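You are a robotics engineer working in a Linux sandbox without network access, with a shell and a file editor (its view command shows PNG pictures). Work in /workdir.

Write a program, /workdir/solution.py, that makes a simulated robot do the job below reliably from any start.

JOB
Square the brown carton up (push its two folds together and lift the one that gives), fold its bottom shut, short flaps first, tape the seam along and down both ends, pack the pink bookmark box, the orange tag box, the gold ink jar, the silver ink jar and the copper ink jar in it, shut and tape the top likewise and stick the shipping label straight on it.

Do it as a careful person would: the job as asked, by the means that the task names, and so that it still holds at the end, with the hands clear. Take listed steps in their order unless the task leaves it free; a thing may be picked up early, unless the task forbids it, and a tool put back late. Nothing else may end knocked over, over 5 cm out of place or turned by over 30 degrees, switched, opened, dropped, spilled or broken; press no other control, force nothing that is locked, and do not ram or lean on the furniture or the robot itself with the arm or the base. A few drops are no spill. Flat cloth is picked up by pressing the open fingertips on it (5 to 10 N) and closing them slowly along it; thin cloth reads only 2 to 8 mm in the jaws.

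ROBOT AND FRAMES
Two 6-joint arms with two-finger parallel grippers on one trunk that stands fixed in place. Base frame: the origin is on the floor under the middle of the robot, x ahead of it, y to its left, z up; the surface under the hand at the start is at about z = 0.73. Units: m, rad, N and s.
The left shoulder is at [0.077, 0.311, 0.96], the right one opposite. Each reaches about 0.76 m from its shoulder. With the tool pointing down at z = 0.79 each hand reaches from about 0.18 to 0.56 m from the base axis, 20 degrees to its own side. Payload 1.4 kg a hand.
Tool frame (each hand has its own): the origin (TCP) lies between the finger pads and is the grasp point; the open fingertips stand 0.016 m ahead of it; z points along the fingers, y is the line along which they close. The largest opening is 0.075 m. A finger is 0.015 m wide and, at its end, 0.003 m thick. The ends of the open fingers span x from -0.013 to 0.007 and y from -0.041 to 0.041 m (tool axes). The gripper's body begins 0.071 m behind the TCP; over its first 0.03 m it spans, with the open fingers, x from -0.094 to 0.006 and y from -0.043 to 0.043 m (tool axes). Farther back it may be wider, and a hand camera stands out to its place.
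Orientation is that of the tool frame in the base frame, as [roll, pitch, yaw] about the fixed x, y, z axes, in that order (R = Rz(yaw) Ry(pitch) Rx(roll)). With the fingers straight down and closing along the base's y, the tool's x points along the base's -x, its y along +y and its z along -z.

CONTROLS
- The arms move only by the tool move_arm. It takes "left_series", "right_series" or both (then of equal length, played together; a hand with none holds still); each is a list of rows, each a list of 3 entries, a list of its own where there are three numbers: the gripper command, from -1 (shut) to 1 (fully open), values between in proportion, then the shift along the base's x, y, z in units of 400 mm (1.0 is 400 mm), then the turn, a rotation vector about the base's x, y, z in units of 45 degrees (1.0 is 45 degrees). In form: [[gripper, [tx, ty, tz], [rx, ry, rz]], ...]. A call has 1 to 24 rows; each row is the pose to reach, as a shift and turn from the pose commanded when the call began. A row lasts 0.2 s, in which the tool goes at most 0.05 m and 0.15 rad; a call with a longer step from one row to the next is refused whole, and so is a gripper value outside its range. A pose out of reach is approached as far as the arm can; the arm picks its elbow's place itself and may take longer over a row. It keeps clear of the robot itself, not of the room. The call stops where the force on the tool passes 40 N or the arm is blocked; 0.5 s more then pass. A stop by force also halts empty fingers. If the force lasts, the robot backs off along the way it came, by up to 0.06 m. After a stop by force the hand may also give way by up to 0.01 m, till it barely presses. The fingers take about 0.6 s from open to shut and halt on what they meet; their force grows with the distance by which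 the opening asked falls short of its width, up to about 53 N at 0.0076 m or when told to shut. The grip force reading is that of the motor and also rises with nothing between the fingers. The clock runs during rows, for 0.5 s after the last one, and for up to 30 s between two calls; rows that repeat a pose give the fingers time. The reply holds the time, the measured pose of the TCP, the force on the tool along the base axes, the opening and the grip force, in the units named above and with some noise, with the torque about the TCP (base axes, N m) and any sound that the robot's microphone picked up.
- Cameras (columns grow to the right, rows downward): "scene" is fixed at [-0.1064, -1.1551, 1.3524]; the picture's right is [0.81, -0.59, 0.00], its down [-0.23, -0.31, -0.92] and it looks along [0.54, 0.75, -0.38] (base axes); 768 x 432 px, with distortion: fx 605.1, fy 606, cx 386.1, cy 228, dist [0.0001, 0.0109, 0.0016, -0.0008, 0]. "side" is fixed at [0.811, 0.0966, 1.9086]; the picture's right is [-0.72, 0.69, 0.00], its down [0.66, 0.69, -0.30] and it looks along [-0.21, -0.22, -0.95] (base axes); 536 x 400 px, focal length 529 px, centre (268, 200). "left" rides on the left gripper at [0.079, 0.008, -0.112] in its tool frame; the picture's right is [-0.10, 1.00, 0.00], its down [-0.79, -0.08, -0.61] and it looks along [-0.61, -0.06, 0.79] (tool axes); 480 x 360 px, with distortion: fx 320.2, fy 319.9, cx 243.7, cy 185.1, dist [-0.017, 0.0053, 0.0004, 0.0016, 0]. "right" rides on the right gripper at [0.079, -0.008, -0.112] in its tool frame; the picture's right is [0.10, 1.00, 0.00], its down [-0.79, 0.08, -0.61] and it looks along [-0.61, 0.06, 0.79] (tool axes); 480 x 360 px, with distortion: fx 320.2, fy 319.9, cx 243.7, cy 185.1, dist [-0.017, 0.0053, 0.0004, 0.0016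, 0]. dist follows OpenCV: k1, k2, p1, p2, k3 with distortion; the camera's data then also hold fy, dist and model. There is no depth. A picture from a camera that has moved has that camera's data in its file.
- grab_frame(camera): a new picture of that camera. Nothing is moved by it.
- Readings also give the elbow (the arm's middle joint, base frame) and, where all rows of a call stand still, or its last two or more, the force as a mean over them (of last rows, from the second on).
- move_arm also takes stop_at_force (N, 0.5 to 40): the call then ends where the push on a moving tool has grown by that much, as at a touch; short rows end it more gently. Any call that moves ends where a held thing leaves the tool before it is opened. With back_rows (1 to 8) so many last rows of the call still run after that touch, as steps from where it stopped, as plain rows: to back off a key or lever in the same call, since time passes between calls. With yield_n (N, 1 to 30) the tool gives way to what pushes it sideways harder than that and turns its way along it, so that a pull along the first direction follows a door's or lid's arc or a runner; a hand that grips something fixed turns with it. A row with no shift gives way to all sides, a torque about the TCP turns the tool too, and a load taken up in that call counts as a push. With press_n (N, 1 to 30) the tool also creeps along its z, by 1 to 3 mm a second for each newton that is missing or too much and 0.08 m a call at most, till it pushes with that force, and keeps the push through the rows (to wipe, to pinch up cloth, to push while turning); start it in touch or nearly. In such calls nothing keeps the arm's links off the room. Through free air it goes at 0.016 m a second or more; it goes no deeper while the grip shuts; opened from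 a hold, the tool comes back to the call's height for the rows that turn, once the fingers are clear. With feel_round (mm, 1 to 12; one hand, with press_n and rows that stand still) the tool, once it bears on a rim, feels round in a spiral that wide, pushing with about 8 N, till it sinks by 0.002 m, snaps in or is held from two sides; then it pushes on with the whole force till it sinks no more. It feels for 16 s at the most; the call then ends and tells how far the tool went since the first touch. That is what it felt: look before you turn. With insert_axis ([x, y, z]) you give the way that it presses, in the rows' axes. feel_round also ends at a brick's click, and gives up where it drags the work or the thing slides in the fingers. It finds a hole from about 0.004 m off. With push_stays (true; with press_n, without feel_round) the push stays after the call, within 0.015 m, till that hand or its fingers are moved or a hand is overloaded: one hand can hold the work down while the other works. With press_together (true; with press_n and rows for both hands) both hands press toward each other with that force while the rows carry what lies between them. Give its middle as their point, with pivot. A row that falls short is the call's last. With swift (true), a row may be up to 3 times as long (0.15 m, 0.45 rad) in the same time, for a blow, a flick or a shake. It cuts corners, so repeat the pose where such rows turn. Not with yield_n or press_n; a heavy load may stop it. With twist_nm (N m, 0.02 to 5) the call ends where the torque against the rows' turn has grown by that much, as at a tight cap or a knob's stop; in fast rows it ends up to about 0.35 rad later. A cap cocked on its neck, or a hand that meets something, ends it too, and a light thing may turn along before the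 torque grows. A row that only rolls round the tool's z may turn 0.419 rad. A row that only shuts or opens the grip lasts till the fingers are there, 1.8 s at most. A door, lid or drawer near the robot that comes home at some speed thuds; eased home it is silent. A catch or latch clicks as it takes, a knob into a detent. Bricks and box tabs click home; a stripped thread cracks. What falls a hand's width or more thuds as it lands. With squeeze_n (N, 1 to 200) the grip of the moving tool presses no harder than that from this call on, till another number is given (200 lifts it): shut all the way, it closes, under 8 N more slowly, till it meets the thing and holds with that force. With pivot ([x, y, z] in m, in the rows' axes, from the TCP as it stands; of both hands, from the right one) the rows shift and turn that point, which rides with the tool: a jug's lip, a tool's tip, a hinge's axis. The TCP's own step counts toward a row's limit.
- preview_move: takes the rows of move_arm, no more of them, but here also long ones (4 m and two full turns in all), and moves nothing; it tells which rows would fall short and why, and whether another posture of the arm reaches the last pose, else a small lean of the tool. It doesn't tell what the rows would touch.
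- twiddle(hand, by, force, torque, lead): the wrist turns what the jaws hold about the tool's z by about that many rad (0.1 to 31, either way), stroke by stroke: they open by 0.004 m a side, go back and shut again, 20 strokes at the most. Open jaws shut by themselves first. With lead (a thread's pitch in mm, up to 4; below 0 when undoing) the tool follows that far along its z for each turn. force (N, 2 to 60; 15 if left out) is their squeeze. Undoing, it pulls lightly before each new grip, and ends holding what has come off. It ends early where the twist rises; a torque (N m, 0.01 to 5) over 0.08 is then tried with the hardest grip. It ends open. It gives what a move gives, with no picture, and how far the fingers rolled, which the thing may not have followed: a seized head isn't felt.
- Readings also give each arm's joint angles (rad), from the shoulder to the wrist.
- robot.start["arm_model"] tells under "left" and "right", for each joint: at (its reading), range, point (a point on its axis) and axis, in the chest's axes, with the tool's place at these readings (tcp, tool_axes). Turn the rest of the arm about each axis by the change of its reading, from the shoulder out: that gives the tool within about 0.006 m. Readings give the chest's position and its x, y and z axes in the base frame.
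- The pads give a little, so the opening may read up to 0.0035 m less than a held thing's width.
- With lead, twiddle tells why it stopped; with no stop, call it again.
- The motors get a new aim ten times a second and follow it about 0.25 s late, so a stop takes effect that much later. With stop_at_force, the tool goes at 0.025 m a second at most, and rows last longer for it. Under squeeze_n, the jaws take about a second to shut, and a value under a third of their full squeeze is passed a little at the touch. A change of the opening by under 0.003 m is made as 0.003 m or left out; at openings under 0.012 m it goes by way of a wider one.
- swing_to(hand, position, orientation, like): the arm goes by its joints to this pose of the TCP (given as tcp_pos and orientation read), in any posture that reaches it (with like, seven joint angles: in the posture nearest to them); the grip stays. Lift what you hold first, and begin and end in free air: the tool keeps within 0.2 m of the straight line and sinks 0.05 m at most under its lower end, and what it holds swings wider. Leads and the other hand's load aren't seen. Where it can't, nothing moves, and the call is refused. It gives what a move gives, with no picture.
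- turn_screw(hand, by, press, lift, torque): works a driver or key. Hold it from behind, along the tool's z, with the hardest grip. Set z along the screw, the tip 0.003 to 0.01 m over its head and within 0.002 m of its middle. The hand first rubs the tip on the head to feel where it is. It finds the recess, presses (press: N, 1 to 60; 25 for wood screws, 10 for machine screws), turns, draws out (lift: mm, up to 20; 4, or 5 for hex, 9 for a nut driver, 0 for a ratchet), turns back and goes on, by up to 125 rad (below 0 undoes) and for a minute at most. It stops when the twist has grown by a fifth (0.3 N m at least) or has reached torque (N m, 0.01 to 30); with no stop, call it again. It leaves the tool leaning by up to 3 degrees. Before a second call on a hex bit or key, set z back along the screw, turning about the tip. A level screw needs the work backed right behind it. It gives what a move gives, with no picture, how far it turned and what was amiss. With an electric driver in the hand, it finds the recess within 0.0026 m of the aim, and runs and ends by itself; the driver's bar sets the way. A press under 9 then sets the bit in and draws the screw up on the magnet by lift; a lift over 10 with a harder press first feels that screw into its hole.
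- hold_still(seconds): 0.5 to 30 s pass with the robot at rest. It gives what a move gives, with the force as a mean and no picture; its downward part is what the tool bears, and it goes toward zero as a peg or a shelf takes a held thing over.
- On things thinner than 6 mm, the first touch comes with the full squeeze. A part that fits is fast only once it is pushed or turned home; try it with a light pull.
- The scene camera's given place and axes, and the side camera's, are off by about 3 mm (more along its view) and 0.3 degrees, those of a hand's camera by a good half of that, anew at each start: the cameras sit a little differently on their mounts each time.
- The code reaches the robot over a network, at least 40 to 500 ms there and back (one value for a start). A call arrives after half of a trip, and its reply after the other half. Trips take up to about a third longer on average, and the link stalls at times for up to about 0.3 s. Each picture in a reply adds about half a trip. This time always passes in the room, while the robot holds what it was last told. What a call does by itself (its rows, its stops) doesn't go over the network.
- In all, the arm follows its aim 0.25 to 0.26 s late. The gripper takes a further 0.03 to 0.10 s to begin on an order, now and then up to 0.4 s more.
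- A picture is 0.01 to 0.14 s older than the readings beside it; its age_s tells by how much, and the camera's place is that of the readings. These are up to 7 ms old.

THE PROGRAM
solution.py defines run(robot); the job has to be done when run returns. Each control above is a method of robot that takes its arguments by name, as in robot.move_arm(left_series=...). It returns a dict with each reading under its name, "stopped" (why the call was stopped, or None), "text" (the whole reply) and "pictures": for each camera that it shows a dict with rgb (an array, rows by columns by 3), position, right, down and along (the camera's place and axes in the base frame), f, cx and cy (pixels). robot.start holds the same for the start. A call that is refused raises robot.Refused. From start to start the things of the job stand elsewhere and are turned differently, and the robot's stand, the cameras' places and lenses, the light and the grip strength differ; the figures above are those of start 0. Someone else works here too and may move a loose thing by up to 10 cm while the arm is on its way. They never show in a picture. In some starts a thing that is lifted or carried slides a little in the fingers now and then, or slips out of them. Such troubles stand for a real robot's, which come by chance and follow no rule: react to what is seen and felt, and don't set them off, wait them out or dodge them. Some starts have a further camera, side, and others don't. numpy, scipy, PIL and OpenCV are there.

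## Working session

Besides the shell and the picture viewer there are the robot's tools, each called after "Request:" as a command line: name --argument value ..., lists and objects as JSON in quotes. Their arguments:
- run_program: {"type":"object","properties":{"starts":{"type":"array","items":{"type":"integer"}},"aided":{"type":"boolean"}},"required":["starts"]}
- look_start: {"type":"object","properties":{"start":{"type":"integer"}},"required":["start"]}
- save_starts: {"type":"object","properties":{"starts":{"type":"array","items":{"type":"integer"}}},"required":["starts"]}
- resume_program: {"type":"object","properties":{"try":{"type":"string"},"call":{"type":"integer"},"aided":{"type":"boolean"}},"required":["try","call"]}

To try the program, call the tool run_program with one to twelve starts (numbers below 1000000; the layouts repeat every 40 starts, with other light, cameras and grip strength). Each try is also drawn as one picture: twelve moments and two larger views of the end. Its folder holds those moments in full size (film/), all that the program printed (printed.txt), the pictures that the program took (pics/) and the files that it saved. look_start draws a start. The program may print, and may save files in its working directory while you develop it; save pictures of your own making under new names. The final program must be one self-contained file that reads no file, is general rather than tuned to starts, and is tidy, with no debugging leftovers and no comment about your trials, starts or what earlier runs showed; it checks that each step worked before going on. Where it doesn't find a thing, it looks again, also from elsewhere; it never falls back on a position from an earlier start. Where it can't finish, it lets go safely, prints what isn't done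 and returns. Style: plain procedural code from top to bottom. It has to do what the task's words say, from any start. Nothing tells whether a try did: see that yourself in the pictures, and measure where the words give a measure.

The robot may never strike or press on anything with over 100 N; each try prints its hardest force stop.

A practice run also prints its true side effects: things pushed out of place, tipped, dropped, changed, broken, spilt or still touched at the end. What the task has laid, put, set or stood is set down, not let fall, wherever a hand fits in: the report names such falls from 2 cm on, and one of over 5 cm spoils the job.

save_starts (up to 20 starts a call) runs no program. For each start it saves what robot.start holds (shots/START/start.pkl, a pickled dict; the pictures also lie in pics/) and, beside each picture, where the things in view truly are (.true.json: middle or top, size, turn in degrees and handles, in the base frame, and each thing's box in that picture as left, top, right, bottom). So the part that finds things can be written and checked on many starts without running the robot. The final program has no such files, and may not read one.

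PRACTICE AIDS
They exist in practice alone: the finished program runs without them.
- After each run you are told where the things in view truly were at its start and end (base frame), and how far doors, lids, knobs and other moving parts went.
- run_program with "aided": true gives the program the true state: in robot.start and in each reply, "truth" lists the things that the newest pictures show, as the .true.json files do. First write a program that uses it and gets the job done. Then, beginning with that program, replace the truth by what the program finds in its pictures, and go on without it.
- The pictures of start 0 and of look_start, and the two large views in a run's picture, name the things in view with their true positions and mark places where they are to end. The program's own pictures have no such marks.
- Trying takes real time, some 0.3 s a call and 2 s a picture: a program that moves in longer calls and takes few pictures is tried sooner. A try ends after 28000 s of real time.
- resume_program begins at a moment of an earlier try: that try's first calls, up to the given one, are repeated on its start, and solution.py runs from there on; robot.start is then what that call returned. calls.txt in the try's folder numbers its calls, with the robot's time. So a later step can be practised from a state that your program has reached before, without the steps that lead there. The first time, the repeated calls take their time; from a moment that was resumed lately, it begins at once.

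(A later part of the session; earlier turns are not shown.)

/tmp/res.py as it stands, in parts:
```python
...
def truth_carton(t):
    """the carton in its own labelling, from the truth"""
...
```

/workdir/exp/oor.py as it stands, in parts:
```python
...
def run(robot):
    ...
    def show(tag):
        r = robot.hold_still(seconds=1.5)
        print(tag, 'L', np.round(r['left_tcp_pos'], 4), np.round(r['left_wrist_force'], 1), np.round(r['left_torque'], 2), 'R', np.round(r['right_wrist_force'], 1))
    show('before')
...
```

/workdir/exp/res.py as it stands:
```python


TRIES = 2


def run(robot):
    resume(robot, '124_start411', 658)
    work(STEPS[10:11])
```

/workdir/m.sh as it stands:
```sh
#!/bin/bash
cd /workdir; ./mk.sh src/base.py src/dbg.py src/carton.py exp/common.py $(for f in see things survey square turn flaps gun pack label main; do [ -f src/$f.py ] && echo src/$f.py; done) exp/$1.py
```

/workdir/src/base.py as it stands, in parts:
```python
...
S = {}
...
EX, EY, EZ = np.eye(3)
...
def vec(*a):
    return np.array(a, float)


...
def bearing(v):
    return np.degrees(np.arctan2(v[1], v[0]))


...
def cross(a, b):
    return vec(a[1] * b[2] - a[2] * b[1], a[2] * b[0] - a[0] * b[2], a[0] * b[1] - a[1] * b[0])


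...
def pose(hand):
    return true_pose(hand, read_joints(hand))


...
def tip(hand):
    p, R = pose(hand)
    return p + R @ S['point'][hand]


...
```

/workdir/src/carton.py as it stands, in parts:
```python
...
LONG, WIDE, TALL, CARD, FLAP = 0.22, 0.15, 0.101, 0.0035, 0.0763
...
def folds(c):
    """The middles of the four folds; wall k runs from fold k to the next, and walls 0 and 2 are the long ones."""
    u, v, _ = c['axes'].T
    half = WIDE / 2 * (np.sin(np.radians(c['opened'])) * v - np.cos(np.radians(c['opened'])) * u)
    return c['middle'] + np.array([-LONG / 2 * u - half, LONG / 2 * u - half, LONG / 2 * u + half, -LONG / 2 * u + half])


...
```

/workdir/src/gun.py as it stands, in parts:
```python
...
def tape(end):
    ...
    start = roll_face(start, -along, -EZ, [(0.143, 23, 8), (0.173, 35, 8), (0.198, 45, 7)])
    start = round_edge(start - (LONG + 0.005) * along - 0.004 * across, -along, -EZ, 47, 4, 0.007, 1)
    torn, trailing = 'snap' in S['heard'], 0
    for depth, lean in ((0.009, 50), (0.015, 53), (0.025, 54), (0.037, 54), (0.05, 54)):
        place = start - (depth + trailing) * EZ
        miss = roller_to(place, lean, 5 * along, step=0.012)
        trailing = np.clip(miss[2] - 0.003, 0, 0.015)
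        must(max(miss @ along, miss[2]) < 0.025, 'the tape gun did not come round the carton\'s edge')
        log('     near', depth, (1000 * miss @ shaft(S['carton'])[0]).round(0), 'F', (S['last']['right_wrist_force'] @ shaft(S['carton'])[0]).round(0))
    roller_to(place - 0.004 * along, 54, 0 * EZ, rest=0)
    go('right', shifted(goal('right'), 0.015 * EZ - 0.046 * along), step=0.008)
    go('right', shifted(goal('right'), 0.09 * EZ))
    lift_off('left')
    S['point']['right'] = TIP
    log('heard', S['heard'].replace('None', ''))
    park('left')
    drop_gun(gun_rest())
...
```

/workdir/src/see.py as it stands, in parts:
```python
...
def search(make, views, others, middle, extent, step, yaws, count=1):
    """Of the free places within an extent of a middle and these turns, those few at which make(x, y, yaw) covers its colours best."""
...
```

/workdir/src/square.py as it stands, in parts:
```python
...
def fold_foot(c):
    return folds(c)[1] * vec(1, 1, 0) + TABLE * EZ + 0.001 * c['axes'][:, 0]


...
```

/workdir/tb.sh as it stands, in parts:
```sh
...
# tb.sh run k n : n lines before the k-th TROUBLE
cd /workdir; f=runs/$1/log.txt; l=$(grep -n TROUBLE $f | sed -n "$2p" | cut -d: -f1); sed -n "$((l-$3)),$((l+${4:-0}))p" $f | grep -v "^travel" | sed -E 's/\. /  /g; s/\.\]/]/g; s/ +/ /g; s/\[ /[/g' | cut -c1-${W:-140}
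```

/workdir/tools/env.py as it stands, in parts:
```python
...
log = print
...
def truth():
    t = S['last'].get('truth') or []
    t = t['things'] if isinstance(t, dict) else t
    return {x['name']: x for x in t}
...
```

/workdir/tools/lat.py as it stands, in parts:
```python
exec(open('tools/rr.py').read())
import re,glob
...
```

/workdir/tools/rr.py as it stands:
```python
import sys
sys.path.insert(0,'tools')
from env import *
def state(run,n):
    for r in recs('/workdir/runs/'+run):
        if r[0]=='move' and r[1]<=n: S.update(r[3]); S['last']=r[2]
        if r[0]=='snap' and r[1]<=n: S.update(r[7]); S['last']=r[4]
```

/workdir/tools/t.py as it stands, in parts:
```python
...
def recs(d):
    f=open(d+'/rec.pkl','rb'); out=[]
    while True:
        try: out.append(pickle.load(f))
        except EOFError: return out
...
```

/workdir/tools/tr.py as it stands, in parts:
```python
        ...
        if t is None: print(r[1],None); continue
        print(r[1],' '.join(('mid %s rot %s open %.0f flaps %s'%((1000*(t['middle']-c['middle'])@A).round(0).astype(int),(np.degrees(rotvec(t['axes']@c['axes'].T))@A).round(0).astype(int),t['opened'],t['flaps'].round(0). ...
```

```bash
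cd /workdir && cat > /tmp/sq.py <<'E'
exec(open('tools/rr.py').read())
import glob,re,sys
for d in sorted(glob.glob('runs/12[347]_start*')):
    L=open(d+'/log.txt').read().split('\n')
    marks=[]
    for i,l in enumerate(L):
        if l.startswith('hard'):
            n=int(re.search(r'#(\d+)',L[i-1]).group(1))
            sq=[x for x in L[:i] if x.startswith('square ')][-1]
            nxt=[x for x in L[i:] if x.startswith(('TROUBLE','  see'))][0]
            marks.append((n,l[5:],sq[7:].replace('np.int64','').split(' cost')[0],'FAIL' if nxt.startswith('TROUBLE') else 'ok'))
    if not marks: continue
    R={r[1]:r for r in recs(d) if r[0]=='move' and r[1]<marks[-1][0]+20}
    for n,sl,sq,res in marks:
        r=R[n+7]; S.update(r[3]); S['last']=r[2]
        c=S['carton']; u=c['axes'][:,0]; A=np.stack([u,cross(EZ,u),EZ],1)
        t=truth_carton(truth()); 
        if t is None: print(d[5:],n,sl,sq,res,'no truth'); continue
        f=folds(t); 
        fl=fold_foot(t); fr=fl-(LONG+WIDE)*t['axes'][:,0]
        Rr=pose('right')[1]; Rl=pose('left')[1]
        print(d[5:].replace('_start','_'),n,sl,sq,res,'at',c['middle'][:2].round(2),round(bearing(u)),'open %.0f'%t['opened'],'L',(1000*(tip('left')-fl)@A).round(),'R',(1000*(tip('right')-fr)@A).round(),'FL',(vec(*S['last']['left_wrist_force'])@A).round(),'FR',(vec(*S['last']['right_wrist_force'])@A).round(),'Rz',(Rr[:,2]@A).round(2),'Rx',(Rr[:,0]@A).round(2),'Lz',(Rl[:,2]@A).round(2))
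E
python3 /tmp/sq.py | sed 's/\. / /g; s/\.\]/]/g; s/  */ /g; s/\[ /[/g'
```

```text
123_352 71 28 20 (0, 0) ok at [0.37 -0.28] 74 open 12 L [-13 12 0] R [4 -4 29] FL [23 2 15] FR [-23 -1 1] Rz [-0.18 -0.02 -0.98] Rx [0.98 -0 -0.18] Lz [-0.45 -0.14 -0.88]
123_353 89 28 0 (0, 15) FAIL at [0.36 -0.16] 84 open 2 L [-7 13 -3] R [7 -3 7] FL [23 3 13] FR [-23 -1 -0] Rz [-0.18 -0.02 -0.98] Rx [0.95 0.25 -0.18] Lz [-0.46 0.01 -0.89]
123_353 126 23 0 (0, 15) ok at [0.36 -0.14] 81 open 10 L [-7 13 -3] R [8 -3 26] FL [22 2 13] FR [-25 1 1] Rz [-0.18 -0.02 -0.98] Rx [0.95 0.25 -0.18] Lz [-0.41 0.01 -0.91]
123_354 86 28 0 (20, 30) ok at [0.33 -0.33] 83 open 10 L [-9 -3 -3] R [2 0 23] FL [23 0 14] FR [-26 -1 2] Rz [-0.34 0.29 -0.89] Rx [0.86 0.49 -0.16] Lz [-0.45 -0.01 -0.89]
123_355 87 28 0 (0, 0) ok at [0.36 -0.25] 80 open 12 L [-12 -1 1] R [6 1 28] FL [26 5 13] FR [-25 1 2] Rz [-0.18 0 -0.98] Rx [0.98 0.01 -0.18] Lz [-0.47 0.01 -0.88]
123_356 101 28 0 (0, 0) FAIL at [0.41 -0.23] 78 open 2 L [-17 10 -1] R [1 1 2] FL [22 1 12] FR [-26 -1 -0] Rz [-0.18 -0 -0.98] Rx [0.98 0 -0.18] Lz [-0.47 0 -0.88]
123_356 139 23 10 (0, 15) ok at [0.42 -0.22] 75 open 10 L [-18 8 -1] R [3 0 25] FL [23 1 15] FR [-25 0 1] Rz [-0.18 -0 -0.98] Rx [0.95 0.26 -0.18] Lz [-0.41 -0.06 -0.91]
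123_357 86 28 0 (0, 0) ok at [0.39 -0.23] 72 open 11 L [-18 4 -2] R [6 -2 27] FL [21 1 10] FR [-25 -0 1] Rz [-0.17 -0.01 -0.99] Rx [0.99 -0.02 -0.17] Lz [-0.49 -0 -0.87]
123_358 90 28 20 (0, 0) ok at [0.42 -0.24] 73 open 11 L [-15 12 -1] R [5 3 26] FL [23 3 13] FR [-24 1 1] Rz [-0.18 -0 -0.98] Rx [0.98 0 -0.18] Lz [-0.44 -0.15 -0.88]
123_359 102 28 0 (0, 0) ok at [0.37 -0.23] 77 open 12 L [-9 10 1] R [6 8 25] FL [23 1 13] FR [-24 1 2] Rz [-0.19 0.02 -0.98] Rx [0.98 -0.01 -0.19] Lz [-0.48 0.02 -0.88]
123_361 92 28 10 (0, 0) FAIL at [0.39 -0.24] 75 open 2 L [-8 10 -2] R [12 2 4] FL [25 3 14] FR [-24 1 0] Rz [-0.18 0.01 -0.98] Rx [0.98 0 -0.18] Lz [-0.45 -0.06 -0.89]
123_361 130 23 10 (0, 15) ok at [0.4 -0.23] 73 open 11 L [-9 12 -2] R [13 0 26] FL [25 3 13] FR [-24 -1 1] Rz [-0.17 -0.01 -0.98] Rx [0.95 0.25 -0.17] Lz [-0.41 -0.04 -0.91]
123_362 89 28 0 (0, 15) ok at [0.39 -0.21] 75 open 11 L [-6 15 1] R [12 7 27] FL [22 3 15] FR [-26 -0 2] Rz [-0.18 -0.01 -0.98] Rx [0.95 0.26 -0.18] Lz [-0.47 0.01 -0.88]
123_366 101 28 40 (0, 0) ok at [0.39 -0.25] 77 open 13 L [-9 4 -4] R [9 4 29] FL [24 4 13] FR [-23 1 2] Rz [-0.17 -0.03 -0.98] Rx [0.99 -0.01 -0.17] Lz [-0.36 -0.29 -0.89]
123_373 68 28 -10 (0, 0) ok at [0.38 -0.26] 84 open 11 L [-13 -2 -3] R [4 -2 23] FL [24 -0 12] FR [-27 1 0] Rz [-0.18 0.03 -0.98] Rx [0.98 0.01 -0.18] Lz [-0.45 0.07 -0.89]
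124_393 88 28 0 (0, 15) ok at [0.36 -0.17] 85 open 12 L [-8 12 -0] R [6 6 26] FL [25 4 14] FR [-23 1 2] Rz [-0.17 -0 -0.99] Rx [0.95 0.25 -0.17] Lz [-0.47 0.01 -0.88]
124_394 85 28 10 (20, 30) ok at [0.32 -0.34] 86 open 12 L [-8 -0 -1] R [2 2 25] FL [27 2 13] FR [-24 -2 2] Rz [-0.33 0.3 -0.9 ] Rx [0.86 0.49 -0.15] Lz [-0.45 -0.09 -0.89]
124_400 89 28 10 (0, 15) FAIL at [0.39 -0.24] 73 open 2 L [-11 9 -0] R [5 7 1] FL [25 5 13] FR [-26 -2 0] Rz [-0.19 -0.01 -0.98] Rx [0.95 0.25 -0.18] Lz [-0.46 -0.07 -0.89]
124_400 126 23 10 (0, 15) ok at [0.4 -0.23] 73 open 11 L [-12 11 -1] R [7 6 26] FL [25 5 14] FR [-24 -2 1] Rz [-0.19 -0.01 -0.98] Rx [0.95 0.26 -0.18] Lz [-0.4 -0.04 -0.92]
124_404 85 28 0 (0, 0) ok at [0.38 -0.24] 76 open 12 L [-15 12 -1] R [5 0 28] FL [23 1 13] FR [-24 -1 0] Rz [-0.18 -0.02 -0.98] Rx [0.98 -0.01 -0.18] Lz [-0.46 0.01 -0.89]
124_405 91 28 0 (0, 0) ok at [0.36 -0.23] 79 open 12 L [-11 16 -1] R [6 9 27] FL [25 5 14] FR [-23 -0 -0] Rz [-0.18 -0.01 -0.98] Rx [0.98 0.01 -0.18] Lz [-0.48 0.03 -0.88]
124_406 84 28 0 (10, 30) ok at [0.34 -0.27] 86 open 10 L [-11 3 -3] R [3 -2 23] FL [26 3 12] FR [-26 -1 2] Rz [-0.25 0.13 -0.96] Rx [0.86 0.48 -0.16] Lz [-0.45 0.01 -0.89]
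124_407 87 28 10 (0, 0) ok at [0.39 -0.23] 72 open 13 L [-13 9 0] R [7 9 27] FL [23 1 14] FR [-24 -1 1] Rz [-0.17 -0.03 -0.98] Rx [0.98 -0.02 -0.17] Lz [-0.48 -0.07 -0.88]
124_408 86 28 0 (0, 0) ok at [0.37 -0.21] 82 open 12 L [-9 18 0] R [10 2 28] FL [24 2 15] FR [-24 -1 3] Rz [-0.17 -0.01 -0.99] Rx [0.99 -0.01 -0.17] Lz [-0.46 0.01 -0.89]
124_409 84 28 0 (0, 0) ok at [0.36 -0.2 ] 84 open 12 L [-9 4 1] R [8 4 28] FL [24 2 14] FR [-24 1 2] Rz [-0.17 -0.01 -0.98] Rx [0.98 -0.01 -0.17] Lz [-0.46 0.01 -0.89]
124_410 86 28 0 (0, 0) FAIL at [0.36 -0.23] 79 open 2 L [-10 12 -0] R [6 -1 3] FL [25 2 13] FR [-25 -0 0] Rz [-0.19 -0.01 -0.98] Rx [0.98 -0.01 -0.19] Lz [-0.48 0.01 -0.88]
124_410 124 23 0 (0, 0) ok at [0.37 -0.22] 77 open 12 L [-10 5 -1] R [9 3 26] FL [24 4 12] FR [-25 0 2] Rz [-0.18 0 -0.98] Rx [0.98 0.01 -0.18] Lz [-0.4 0 -0.91]
124_411 87 28 0 (20, 30) FAIL at [0.35 -0.31] 82 open 2 L [-12 18 -1] R [0 -2 4] FL [25 1 16] FR [-27 -3 0] Rz [-0.33 0.29 -0.9 ] Rx [0.86 0.48 -0.16] Lz [-0.46 0.03 -0.89]
124_411 123 23 50 (10, 30) ok at [0.36 -0.29] 80 open 2 L [-10 7 -0] R [1 -2 3] FL [27 4 17] FR [-26 -2 1] Rz [-0.26 0.14 -0.95] Rx [0.85 0.5 -0.16] Lz [-0.25 -0.29 -0.93]
124_412 85 28 0 (0, 15) ok at [0.42 -0.16] 78 open 10 L [-14 0 -1] R [10 0 26] FL [23 3 12] FR [-27 0 1] Rz [-0.16 -0 -0.99] Rx [0.95 0.26 -0.16] Lz [-0.48 0.01 -0.88]
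127_414 85 28 0 (0, 0) ok at [0.36 -0.18] 84 open 12 L [-11 10 1] R [3 7 26] FL [23 2 14] FR [-25 0 3] Rz [-0.18 -0 -0.98] Rx [0.98 -0.01 -0.18] Lz [-0.48 0.01 -0.88]
127_415 88 28 10 (0, 15) FAIL at [0.36 -0.23] 73 open 2 L [-11 11 -4] R [4 7 3] FL [25 4 13] FR [-23 -2 0] Rz [-0.18 -0.04 -0.98] Rx [0.95 0.24 -0.18] Lz [-0.47 -0.06 -0.88]
127_415 143 23 20 (0, 0) ok at [0.38 -0.25] 74 open 12 L [-11 15 -4] R [7 10 26] FL [23 0 14] FR [-25 -0 1] Rz [-0.18 0 -0.98] Rx [0.98 0 -0.18] Lz [-0.36 -0.12 -0.92]
127_416 84 28 0 (0, 0) FAIL at [0.41 -0.22] 80 open 2 L [-15 6 -2] R [2 2 1] FL [24 4 11] FR [-24 -1 0] Rz [-0.18 -0.01 -0.98] Rx [0.98 -0.01 -0.18] Lz [-0.48 0.01 -0.88]
127_416 122 23 0 (0, 0) ok at [0.41 -0.21] 79 open 13 L [-16 8 -2] R [7 1 31] FL [23 1 11] FR [-24 1 2] Rz [-0.16 -0.04 -0.99] Rx [0.99 -0.01 -0.16] Lz [-0.4 0.01 -0.92]
127_417 68 28 0 (20, 30) FAIL at [0.33 -0.33] 81 open 2 L [-14 14 1] R [-3 7 4] FL [26 3 14] FR [-25 -2 0] Rz [-0.34 0.31 -0.89] Rx [0.85 0.49 -0.16] Lz [-0.46 0.01 -0.89]
127_417 125 23 10 (20, 30) FAIL at [0.36 -0.34] 76 open 2 L [-17 17 1] R [-3 4 5] FL [22 -2 13] FR [-24 -3 -1] Rz [-0.34 0.29 -0.9 ] Rx [0.86 0.49 -0.16] Lz [-0.41 -0.04 -0.91]
127_417 162 35 10 (10, 30) FAIL at [0.37 -0.32] 77 open 2 L [-15 4 4] R [-3 7 -1] FL [21 -0 13] FR [-23 -1 -0] Rz [-0.26 0.17 -0.95] Rx [0.85 0.51 -0.15] Lz [-0.58 -0.1 -0.81]
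127_417 219 28 10 (10, 30) FAIL at [0.36 -0.32] 75 open 2 L [-16 15 0] R [-3 7 0] FL [24 4 12] FR [-23 -0 0] Rz [-0.26 0.15 -0.95] Rx [0.85 0.5 -0.16] Lz [-0.47 -0.07 -0.88]
127_417 277 23 10 (10, 30) FAIL at [0.36 -0.32] 75 open 2 L [-17 18 1] R [-1 6 5] FL [21 -5 14] FR [-25 -2 -0] Rz [-0.27 0.14 -0.95] Rx [0.86 0.49 -0.17] Lz [-0.39 -0.04 -0.92]
127_417 331 35 10 (10, 30) FAIL at [0.36 -0.32] 74 open 2 L [-15 25 1] R [-2 4 5] FL [24 5 12] FR [-25 -1 0] Rz [-0.27 0.15 -0.95] Rx [0.86 0.49 -0.16] Lz [-0.57 -0.06 -0.82]
127_418 78 28 0 (0, 0) ok at [0.38 -0.27] 75 open 11 L [-9 1 -1] R [6 4 26] FL [23 -1 12] FR [-24 0 2] Rz [-0.18 0.01 -0.98] Rx [0.98 0 -0.18] Lz [-0.48 -0 -0.88]
127_419 84 28 0 (0, 0) ok at [0.39 -0.2 ] 81 open 12 L [-13 8 -3] R [6 9 25] FL [22 3 11] FR [-25 0 2] Rz [-0.18 0.01 -0.98] Rx [0.98 0.01 -0.18] Lz [-0.46 -0 -0.89]
127_421 88 28 10 (0, 0) FAIL at [0.38 -0.25] 74 open 2 L [-9 18 2] R [6 7 5] FL [24 3 14] FR [-25 0 0] Rz [-0.19 0.01 -0.98] Rx [0.98 0 -0.19] Lz [-0.48 -0.08 -0.87]
127_421 126 23 20 (0, 15) ok at [0.38 -0.24] 72 open 12 L [-10 14 2] R [8 7 27] FL [24 3 15] FR [-23 2 2] Rz [-0.17 -0.01 -0.99] Rx [0.95 0.26 -0.17] Lz [-0.37 -0.11 -0.92]
127_422 86 28 0 (0, 0) FAIL at [0.37 -0.19] 83 open 2 L [-11 11 -3] R [3 1 1] FL [25 3 13] FR [-25 -2 -0] Rz [-0.18 -0.01 -0.98] Rx [0.98 -0.01 -0.18] Lz [-0.45 0 -0.89]
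127_422 122 23 0 (0, 15) ok at [0.37 -0.17] 81 open 12 L [-12 10 -4] R [6 -2 28] FL [24 2 12] FR [-24 -0 3] Rz [-0.17 -0.03 -0.99] Rx [0.96 0.24 -0.17] Lz [-0.4 0.02 -0.92]
127_423 106 28 10 (10, 30) FAIL at [0.36 -0.29] 80 open 2 L [-10 12 -2] R [5 5 -0] FL [26 5 12] FR [-25 -2 0] Rz [-0.26 0.13 -0.96] Rx [0.87 0.47 -0.17] Lz [-0.47 -0.06 -0.88]
127_423 162 23 10 (10, 30) FAIL at [0.36 -0.29] 79 open 2 L [-10 8 -1] R [6 4 5] FL [22 0 12] FR [-25 -2 0] Rz [-0.26 0.14 -0.96] Rx [0.86 0.49 -0.16] Lz [-0.4 -0.07 -0.92]
127_423 217 35 10 (10, 30) FAIL at [0.36 -0.29] 80 open 2 L [-9 9 -1] R [5 7 0] FL [25 4 13] FR [-24 -1 -0] Rz [-0.27 0.15 -0.95] Rx [0.86 0.48 -0.17] Lz [-0.58 -0.07 -0.81]
127_423 272 28 10 (10, 30) FAIL at [0.36 -0.29] 79 open 2 L [-9 13 -2] R [5 2 2] FL [24 4 13] FR [-26 -2 0] Rz [-0.27 0.15 -0.95] Rx [0.86 0.48 -0.16] Lz [-0.46 -0.08 -0.89]
127_423 328 23 10 (10, 30) FAIL at [0.36 -0.29] 79 open 2 L [-10 7 -2] R [5 7 -1] FL [23 0 13] FR [-23 -2 1] Rz [-0.26 0.13 -0.96] Rx [0.86 0.48 -0.17] Lz [-0.4 -0.06 -0.92]
127_423 383 35 10 (10, 30) FAIL at [0.36 -0.29] 79 open 2 L [-9 16 -2] R [5 3 5] FL [25 3 13] FR [-24 -1 1] Rz [-0.26 0.15 -0.95] Rx [0.86 0.48 -0.16] Lz [-0.56 -0.09 -0.82]
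127_429 73 28 0 (20, 30) ok at [0.36 -0.34] 87 open 12 L [-9 0 -1] R [1 1 24] FL [25 4 13] FR [-26 -1 2] Rz [-0.33 0.29 -0.9 ] Rx [0.86 0.49 -0.16] Lz [-0.46 0.02 -0.89]
127_430 85 28 0 (0, 15) FAIL at [0.39 -0.19] 78 open 2 L [-11 17 -1] R [4 -0 8] FL [25 3 14] FR [-25 -0 0] Rz [-0.18 -0.03 -0.98] Rx [0.95 0.25 -0.19] Lz [-0.48 0.03 -0.88]
127_430 123 23 0 (0, 15) ok at [0.39 -0.17] 75 open 11 L [-12 6 -1] R [6 2 28] FL [24 7 13] FR [-26 -0 1] Rz [-0.17 -0.02 -0.98] Rx [0.95 0.26 -0.17] Lz [-0.39 0.03 -0.92]
```

```bash
cd /workdir && cat src/square.py
```

```text
# ---------------------------------------------------------------- squaring the carton up

FACE = vec(0.007, 0, 0.016)


def slid(c, x, share=1.0):
    """The carton a share of the way to a place and turn."""
    return moved(c, rot(EZ, share * wrap(x[2] - bearing(c['axes'][:, 0]))), by=share * vec(*(x[:2] - c['middle'][:2]), 0))


def near_tray(*points):
    """What speaks against fingertips at these points of the table, as they may catch the tray's rim."""
    return (max(0.022 - gaps(np.array(points), S['things']['tray']).min(), 0) / 0.004) ** 2


def span():
    return np.linalg.norm(tip('left') - tip('right'))


def clasp_way(hand, states, side, offset, height, force):
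    """The poses in which a hand's fingertips press on one side of the carton through its states, and their cost.
    The side, and the offset along it, are given in the carton's own axes. On the table, a sloping fingertip would ride up on the card."""
    stages, boxes, extra = [], obstacles('carton'), 0
    for s in states:
        at, into, R = (s['middle'] + s['axes'] @ (side + offset)) * vec(1, 1, 0) + height * EZ, -unit(s['axes'] @ side), tool_axes()
        overhang = (hand_shape(hand, 0)[:4, :3] @ (into @ R).T).max(0) - (TIP_CORNERS @ (into @ R).T).max(0)
        R = R[(overhang < 0.003) & (R[:, 2, 2] < -0.72)]
        p = np.c_[touching(at, R, into)[0][:, :2], touching(at, R, -EZ)[0][:, 2]]
        ahead, up = TIP_CORNERS @ (into @ R).T, TIP_CORNERS @ R[:, 2].T
        slope = np.where(ahead > ahead.max(0) - 0.001, up, np.inf).min(0) - up.min(0)
        stages.append(dict(poses=(p, R), opening=0, boxes=boxes[1:], soft=plates(s), force=force * into / 2, off=0.02 * (EZ - into),
                           extra=(height == TABLE) * ((slope / 0.003) ** 2 + (np.maximum(R[..., 2] @ into - 0.35, 0) / 0.3) ** 2)))
        extra = max(extra, 3 * near_tray(at, at - 0.008 * into))
    way, cost = plan(hand, stages)
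    return way, cost + extra


def level_push(hand, at, force):
    """A level force with so much of a downward one that a fingertip that meets nothing swings no higher."""
    q = joints(hand, *at)
    rest, pushed, raised = [p + R @ TIP for p, R in (forward(hand, q + strain(hand, q, f, TIP)) for f in (0 * EZ, force, EZ))]
    return force - (1.3 + max((pushed - rest)[2] / (raised - rest)[2], 0)) * EZ


def slide(x, clasps, height, force):
    """Clasps the carton between the two hands' fingertips and slides it toward a place and turn as far as the arms allow.
    The clasps to choose from are (extra cost, side, offset along it)."""
    c, best = S['carton'], (60, None)
    for share, extra in ((1, 0), (0.65, 6), (0.35, 14)):
        states = [slid(c, x, t) for t in np.linspace(0, share, 4)]
        for more, side, offset in clasps:
            side = side * np.sign((c['axes'] @ side)[1])
            (left, cost), (right, cost2) = [clasp_way(hand, states, way, offset, height, force) for hand, way in zip(HANDS, (side, -side))]
            best = min(best, (cost + cost2 + extra + more, dict(left=left, right=right), states, side, offset), key=lambda b: b[0])
        if best[0] < extra + 7:
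            break
    must(best[1], 'the hands cannot clasp the carton')
    _, ways, states, side, offset = best
    log('slide', 'cost %.1f' % best[0], c['middle'], round(bearing(c['axes'][:, 0])), '->', states[-1]['middle'], round(bearing(states[-1]['axes'][:, 0])), x, side, offset)

    def at(i, gap, rise, inward=0):
        outs = {hand: states[i]['axes'] @ unit(way) for hand, way in zip(HANDS, (side, -side))}
        forces = {h: -inward * out for h, out in outs.items()}
        if inward and height == TABLE:
            gone = {h: ways[h][i][0] - ways[h][0][0] for h in HANDS}
            forces = {h: level_push(h, ways[h][i], forces[h] + 1.2 * gone[h] / (np.linalg.norm(gone[h]) + 0.003)) for h in HANDS}
        return {h: [shifted(ways[h][i], gap * out + rise * EZ) + (forces[h],)] for h, out in outs.items()}

    for hand, way in at(0, 0.02, 0.03).items():
        S['grip'][hand] = -1
        travel(hand, way[0][:2])
    must(see_carton() < 0.015, 'the carton was moved')
    S['maybe'] = states[1:]
    move(**at(0, 0.014, 0.008), step=0.015)
    settle(*HANDS, tries=1)
    move(**at(0, 0.013, 0), step=0.003)
    settle(*HANDS, tries=1)
    move(**at(0, -0.008, -0.001), step=0.004, rest=0)
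    for i in range(len(states)):
        move(**at(i, -0.008, -0.001, force), step=0.012, turn=0.08, rest=3 if i == 3 else 0)
        log('   span %.0f' % (1000 * (span() - 2 * np.linalg.norm(side))))
        if span() < 2 * np.linalg.norm(side) - 0.022:
            break
    move(**at(i, 0.006, 0.003), rest=0)
    move(**at(i, 0.02, 0.03), step=0.012)
    note_carton(states[i])


def stop_pose(foot, u, twist, height, lean=28):
    """The left fingers as a stop at the carton's left fold. At this lean their upper edge is as high as the fold's crease."""
    return touching(foot + height * EZ, rot(EZ, twist) @ rot(cross(u, EZ), -lean) @ frame(-EZ, cross(EZ, u)), -EZ)


def lifter_pose(foot, u, opened, lean, tilt, twist=0):
    """The flat of the right fingers leaning over the fold that gives."""
    a = np.radians(opened)
    fold = foot - LONG * u + WIDE * (np.sin(a) * EZ - np.cos(a) * u) - min(opened / 15, 1) * (0.002 * EZ + 0.003 * u)
    return tip_at(fold + 0.001 * EZ, rot(cross(u, EZ), -lean) @ frame(-EZ, rot(EZ, twist) @ u) @ rot(EX, tilt), FACE)


def diagonal_push(u, opened, force, down):
    a = np.radians(opened)
    slope = min(np.tan(0.6 * a), WIDE * np.sin(a) / (LONG + WIDE * np.cos(a))) if opened < 90 else 0.7
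    return -force * u - down * EZ, force * (u - slope * EZ)


def fold_foot(c):
    return folds(c)[1] * vec(1, 1, 0) + TABLE * EZ + 0.001 * c['axes'][:, 0]


def squaring_ways(c):
    """How hard it is for the soft arms to push the carton's folds together where it lies, and the best leans of the two hands for it."""
    foot, u, boxes = fold_foot(c), c['axes'][:, 0], obstacles('carton')[1:]

    def strained(hand, at, force):
        return (max(lead(hand, at, force * (c['opened'] < 30)) - 0.11, 0) / 0.01) ** 2

    stop, cost = easiest('left', [(abs(twist) / 30 + strained('left', stop_pose(foot, u, twist, 0), -22 * u - 10 * EZ),
                                   [(*stop_pose(foot + 0.012 * u, u, twist, h), twist) for h in (0, 0.04)]) for twist in range(-20, 51, 10)], boxes, 0)
    lifter, cost2 = easiest('right', [(abs(tilt) / 40 + twist / 20 + strained('right', lifter_pose(foot, u, 10, 12, tilt, twist), 25 * u),
                                       [(*lifter_pose(foot, u, a, 14, tilt, twist), tilt, twist) for a in (c['opened'], 75)]) for tilt in range(-30, 31, 10) for twist in (0, 15, 30)], boxes, 0)
    return cost + cost2 + near_tray(foot + 0.02 * u), stop[0][2], lifter[0][2:]


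def squaring_place():
    """The place and turn at which the flat carton is squared most easily, with its cost."""
    c, side = S['carton'], corners(S['things']['tray'])[:, 1].min()
    outline = np.array([[a, 0, b] for a in np.linspace(-1, 1, 9) for b in np.linspace(-1, 1, 5)]) * vec((LONG + WIDE) / 2, 0, TALL / 2 + FLAP)
    places = []
    for x in [vec(ahead, side - aside, yaw) for ahead in max(S['edge'] + 0.065, 0.36) + np.arange(0, 0.05, 0.02) for aside in (0.21, 0.24, 0.27) for yaw in range(60, 86, 5)]:
        s = slid(c, x)
        clear = gaps(s['middle'] + outline @ s['axes'].T, obstacles('carton')[1:]).min()
        if clear > 0.008:
            places.append((squaring_ways(s)[0] + (max(0.025 - clear, 0) / 0.01) ** 2 + near_tray(fold_foot(s) + 0.03 * s['axes'][:, 0]), x))
    return min(places, key=lambda place: place[0]) if places else (np.inf, None)


def bring_to_square():
    """Slides the flat carton to where it is squared more easily, as long as that gains something."""
    (least, x), before = squaring_place(), np.inf
    for _ in range(5):
        cost = squaring_ways(S['carton'])[0]
        log('squaring here %.1f there %.1f' % (cost, least), x)
        if cost < max(least + 1.5, 4) or before - 1 < cost < 15:
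            return
        slide(x, [(abs(offset) * 15, (LONG + WIDE) / 2 * EX, offset * EZ) for offset in (0, -0.03, 0.03)] + [(3, (TALL / 2 + FLAP) * EZ, 0)], TABLE, 3.5)
        view_carton()
        before = cost


def lift_fold(twist, spin):
    """The left fingers stop one fold; the right ones push the other toward it and lift it to 75 degrees. Gives the place of the stop.
    The force that it takes depends on just where the stop meets the fold, so each attempt leans it differently."""
    c, slant = S['carton'], (28, 23, 35)[S['attempt'] % 3]
    u, first = c['axes'][:, 0], c['opened'] if c['opened'] > 8 else 0
    foot, ahead = fold_foot(c) + 0.012 * u, 0 * u

    def lifter(opened, lean, by):
        return shifted(lifter_pose(foot, u, opened, lean, *spin), by)

    S['grip'] = {hand: -1 for hand in HANDS}
    travel('left', stop_pose(foot + 0.006 * u, u, twist, 0.04))
    travel('right', lifter(first, 12, 0.04 * EZ - 0.032 * u))
    must(see_carton() < 0.008, 'the carton was moved')
    move(left=[stop_pose(foot + 0.002 * u, u, twist, 0.008, slant)], right=[lifter(first, 12, 0.009 * EZ - 0.026 * u)], step=0.015)
    settle(*HANDS, tries=2)
    move(left=[stop_pose(foot, u, twist, -0.002, slant) + (-3 * EZ,)], right=[lifter(first, 12, 0.001 * EZ - 0.026 * u)], step=0.003)
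    push(left=-8 * EZ)
    go('right', lifter(first, 12, 0.001 * EZ), step=0.003)
    if not first:
        push(left=-4 * u - 8 * EZ, right=7 * u)
        must(lag('right') < 0.022, 'the right hand has missed the fold')
        ahead = u * ((tip('right') - within(goal('right'), (FACE, np.eye(3)))[0]) @ u)
        go('right', lifter(0, 12, ahead + 0.02 * EZ), step=0.005)
        log('hard', slant)
        for force in (14, 18, 21, 24, 26, 27, 27):
            must(push(left=(4 - force) * u - 10 * EZ, right=force * u) and lag('right') < 0.03, 'the hands cannot push the folds together')
    flat = span()
    for opened, force in ((15, 24), (20, 20), (25, 17), (30, 14), (40, 10), (50, 7), (60, 5), (75, 4)):
        left, right = diagonal_push(u, opened, force, 3 + force / 4)
        if opened > first:
            must(move(left=[stop_pose(foot, u, twist, -0.002) + (0.85 * left,)], right=[lifter(opened, 14, ahead) + (right,)], step=0.01, rest=0), 'the carton does not give')
        if opened == 40 and not first and span() > flat:
            go('right', lifter(20, 14, ahead) + (8 * u,), lifter(0, 12, ahead + 0.004 * EZ), step=0.01)
            push(left=-4 * EZ, right=0 * u)
            raise Trouble('the fold does not give')
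    note_carton(moved(reopened(c, 75), by=0.012 * u))
    must(see_carton() < 0.06 and S['carton']['opened'] > 55, 'the fold did not lift')
    return foot


def overbend(foot, u, twist, spin):
    """Leads the half open carton to where the arms can press it well past square, so that it stays square when it springs back."""
    u2 = heading(120)
    feet = [bench()[0] + vec(0, -aside, TABLE) + LONG / 2 * u2 for aside in (0.04, 0.052, 0.064, 0.076)]
    foot2 = easiest('left', [(k / 2, [(*stop_pose(at + 0.005 * u2, u2, 0, 0.014, 62), at)]) for k, at in enumerate(feet)], obstacles('carton')[1:], 0)[0][0][2]
    late = easiest('right', [(abs(t) / 80, [(*lifter_pose(foot2, u2, a, lean, t), t) for a, lean in ((75, 5), (100, 14), (135, 25))]) for t in range(-50, 51, 10)],
                   obstacles('carton')[1:], 0)[0][0][2]

    def lean_on(t, opened, force, off=0):
        at, way = foot + (foot2 - foot) * t, heading(bearing(u) + t * wrap(bearing(u2) - bearing(u)))
        left, right = diagonal_push(way, opened, force, 0)
        lifter = lifter_pose(at, way, opened, np.interp(opened, [80, 100, 135], [14 - 9 * t, 14, 25]), spin[0] + (late - spin[0]) * t, spin[1] * (1 - t))
        stop = stop_pose(at, way, twist * (1 - t), np.interp(opened, [75, 90], [0.012, 0.02]), np.interp(opened, [75, 90], [28, 62]))
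        move(left=[stop + (left,)], right=[shifted(lifter, off * EZ) + (right,)], step=0.01, rest=0)

    for t, opened in ((0, 75), (0.1, 75), (0.4, 75), (0.7, 75), (1, 75), (1, 90), (1, 105), (1, 120), (1, 135)):
        lean_on(t, opened, 4)
    stay(*HANDS, rows=10)
    for opened, off in ((120, 0), (105, 0.002), (95, 0.008), (90, 0.018)):
        lean_on(1, opened, 0, off)
    move(left=[stop_pose(foot2 + ahead * u2, u2, 0, height, lean) for ahead, height, lean in ((0.008, 0.035, 55), (0.03, 0.07, 45))], right=[shifted(goal('right'), 0.01 * EZ - 0.04 * u2)])
    c = reopened(S['carton'], 86)
    note_carton(moved(c, rot(EZ, bearing(u2) - bearing(c['axes'][:, 0])), fold_foot(c), foot2 - fold_foot(c)))


def square_up():
    view_carton()
    if S['carton']['opened'] < 8:
        bring_to_square()
    if S['carton']['opened'] < 76:
        u, (_, twist, spin) = S['carton']['axes'][:, 0], squaring_ways(S['carton'])
        log('square', twist, spin)
        S['point']['right'] = FACE
        overbend(lift_fold(twist, spin), u, twist, spin)
        S['point']['right'] = TIP
        view_carton()
    must(S['carton']['opened'] >= 76, 'the carton does not stay square')
```

```bash
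cd /workdir && cat r.sh && cat /tmp/sq.py && grep -n "STEP\|TROUBLE" runs/127_start417/log.txt | head -30 && grep -n "STEP\|TROUBLE" runs/127_start423/log.txt | head -30
```

```text
#!/bin/bash
# r.sh run n first last : builds a program that resumes there with these steps
cd /workdir; cat > exp/res.py <<E


TRIES = ${5:-2}


def run(robot):
    resume(robot, '$1', $2)
    work(STEPS[$3:$4])
E
./m.sh res
exec(open('tools/rr.py').read())
import glob,re,sys
for d in sorted(glob.glob('runs/12[347]_start*')):
    L=open(d+'/log.txt').read().split('\n')
    marks=[]
    for i,l in enumerate(L):
        if l.startswith('hard'):
            n=int(re.search(r'#(\d+)',L[i-1]).group(1))
            sq=[x for x in L[:i] if x.startswith('square ')][-1]
            nxt=[x for x in L[i:] if x.startswith(('TROUBLE','  see'))][0]
            marks.append((n,l[5:],sq[7:].replace('np.int64','').split(' cost')[0],'FAIL' if nxt.startswith('TROUBLE') else 'ok'))
    if not marks: continue
    R={r[1]:r for r in recs(d) if r[0]=='move' and r[1]<marks[-1][0]+20}
    for n,sl,sq,res in marks:
        r=R[n+7]; S.update(r[3]); S['last']=r[2]
        c=S['carton']; u=c['axes'][:,0]; A=np.stack([u,cross(EZ,u),EZ],1)
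        t=truth_carton(truth()); 
        if t is None: print(d[5:],n,sl,sq,res,'no truth'); continue
        f=folds(t); 
        fl=fold_foot(t); fr=fl-(LONG+WIDE)*t['axes'][:,0]
        Rr=pose('right')[1]; Rl=pose('left')[1]
        print(d[5:].replace('_start','_'),n,sl,sq,res,'at',c['middle'][:2].round(2),round(bearing(u)),'open %.0f'%t['opened'],'L',(1000*(tip('left')-fl)@A).round(),'R',(1000*(tip('right')-fr)@A).round(),'FL',(vec(*S['last']['left_wrist_force'])@A).round(),'FR',(vec(*S['last']['right_wrist_force'])@A).round(),'Rz',(Rr[:,2]@A).round(2),'Rx',(Rr[:,0]@A).round(2),'Lz',(Rl[:,2]@A).round(2))
1:STEP finding the things None 0.0
93:STEP squaring the carton up 50 131.8
151:TROUBLE 82 the fold does not give
161:STEP squaring the carton up 89 200.7
260:TROUBLE 139 the fold does not give
270:STEP squaring the carton up 146 300.7
327:TROUBLE 176 the fold does not give
337:STEP squaring the carton up 183 365.0
437:TROUBLE 233 the fold does not give
448:STEP squaring the carton up 241 461.4
548:TROUBLE 291 the fold does not give
558:STEP squaring the carton up 298 556.6
652:TROUBLE 345 the fold does not give
1:STEP finding the things None 0.0
93:STEP squaring the carton up 51 130.2
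233:TROUBLE 120 the fold does not give
243:STEP squaring the carton up 127 261.5
343:TROUBLE 176 the fold does not give
353:STEP squaring the carton up 183 354.3
449:TROUBLE 231 the fold does not give
459:STEP squaring the carton up 238 448.3
556:TROUBLE 286 the fold does not give
566:STEP squaring the carton up 293 541.0
664:TROUBLE 342 the fold does not give
674:STEP squaring the carton up 349 633.4
772:TROUBLE 397 the fold does not give
```

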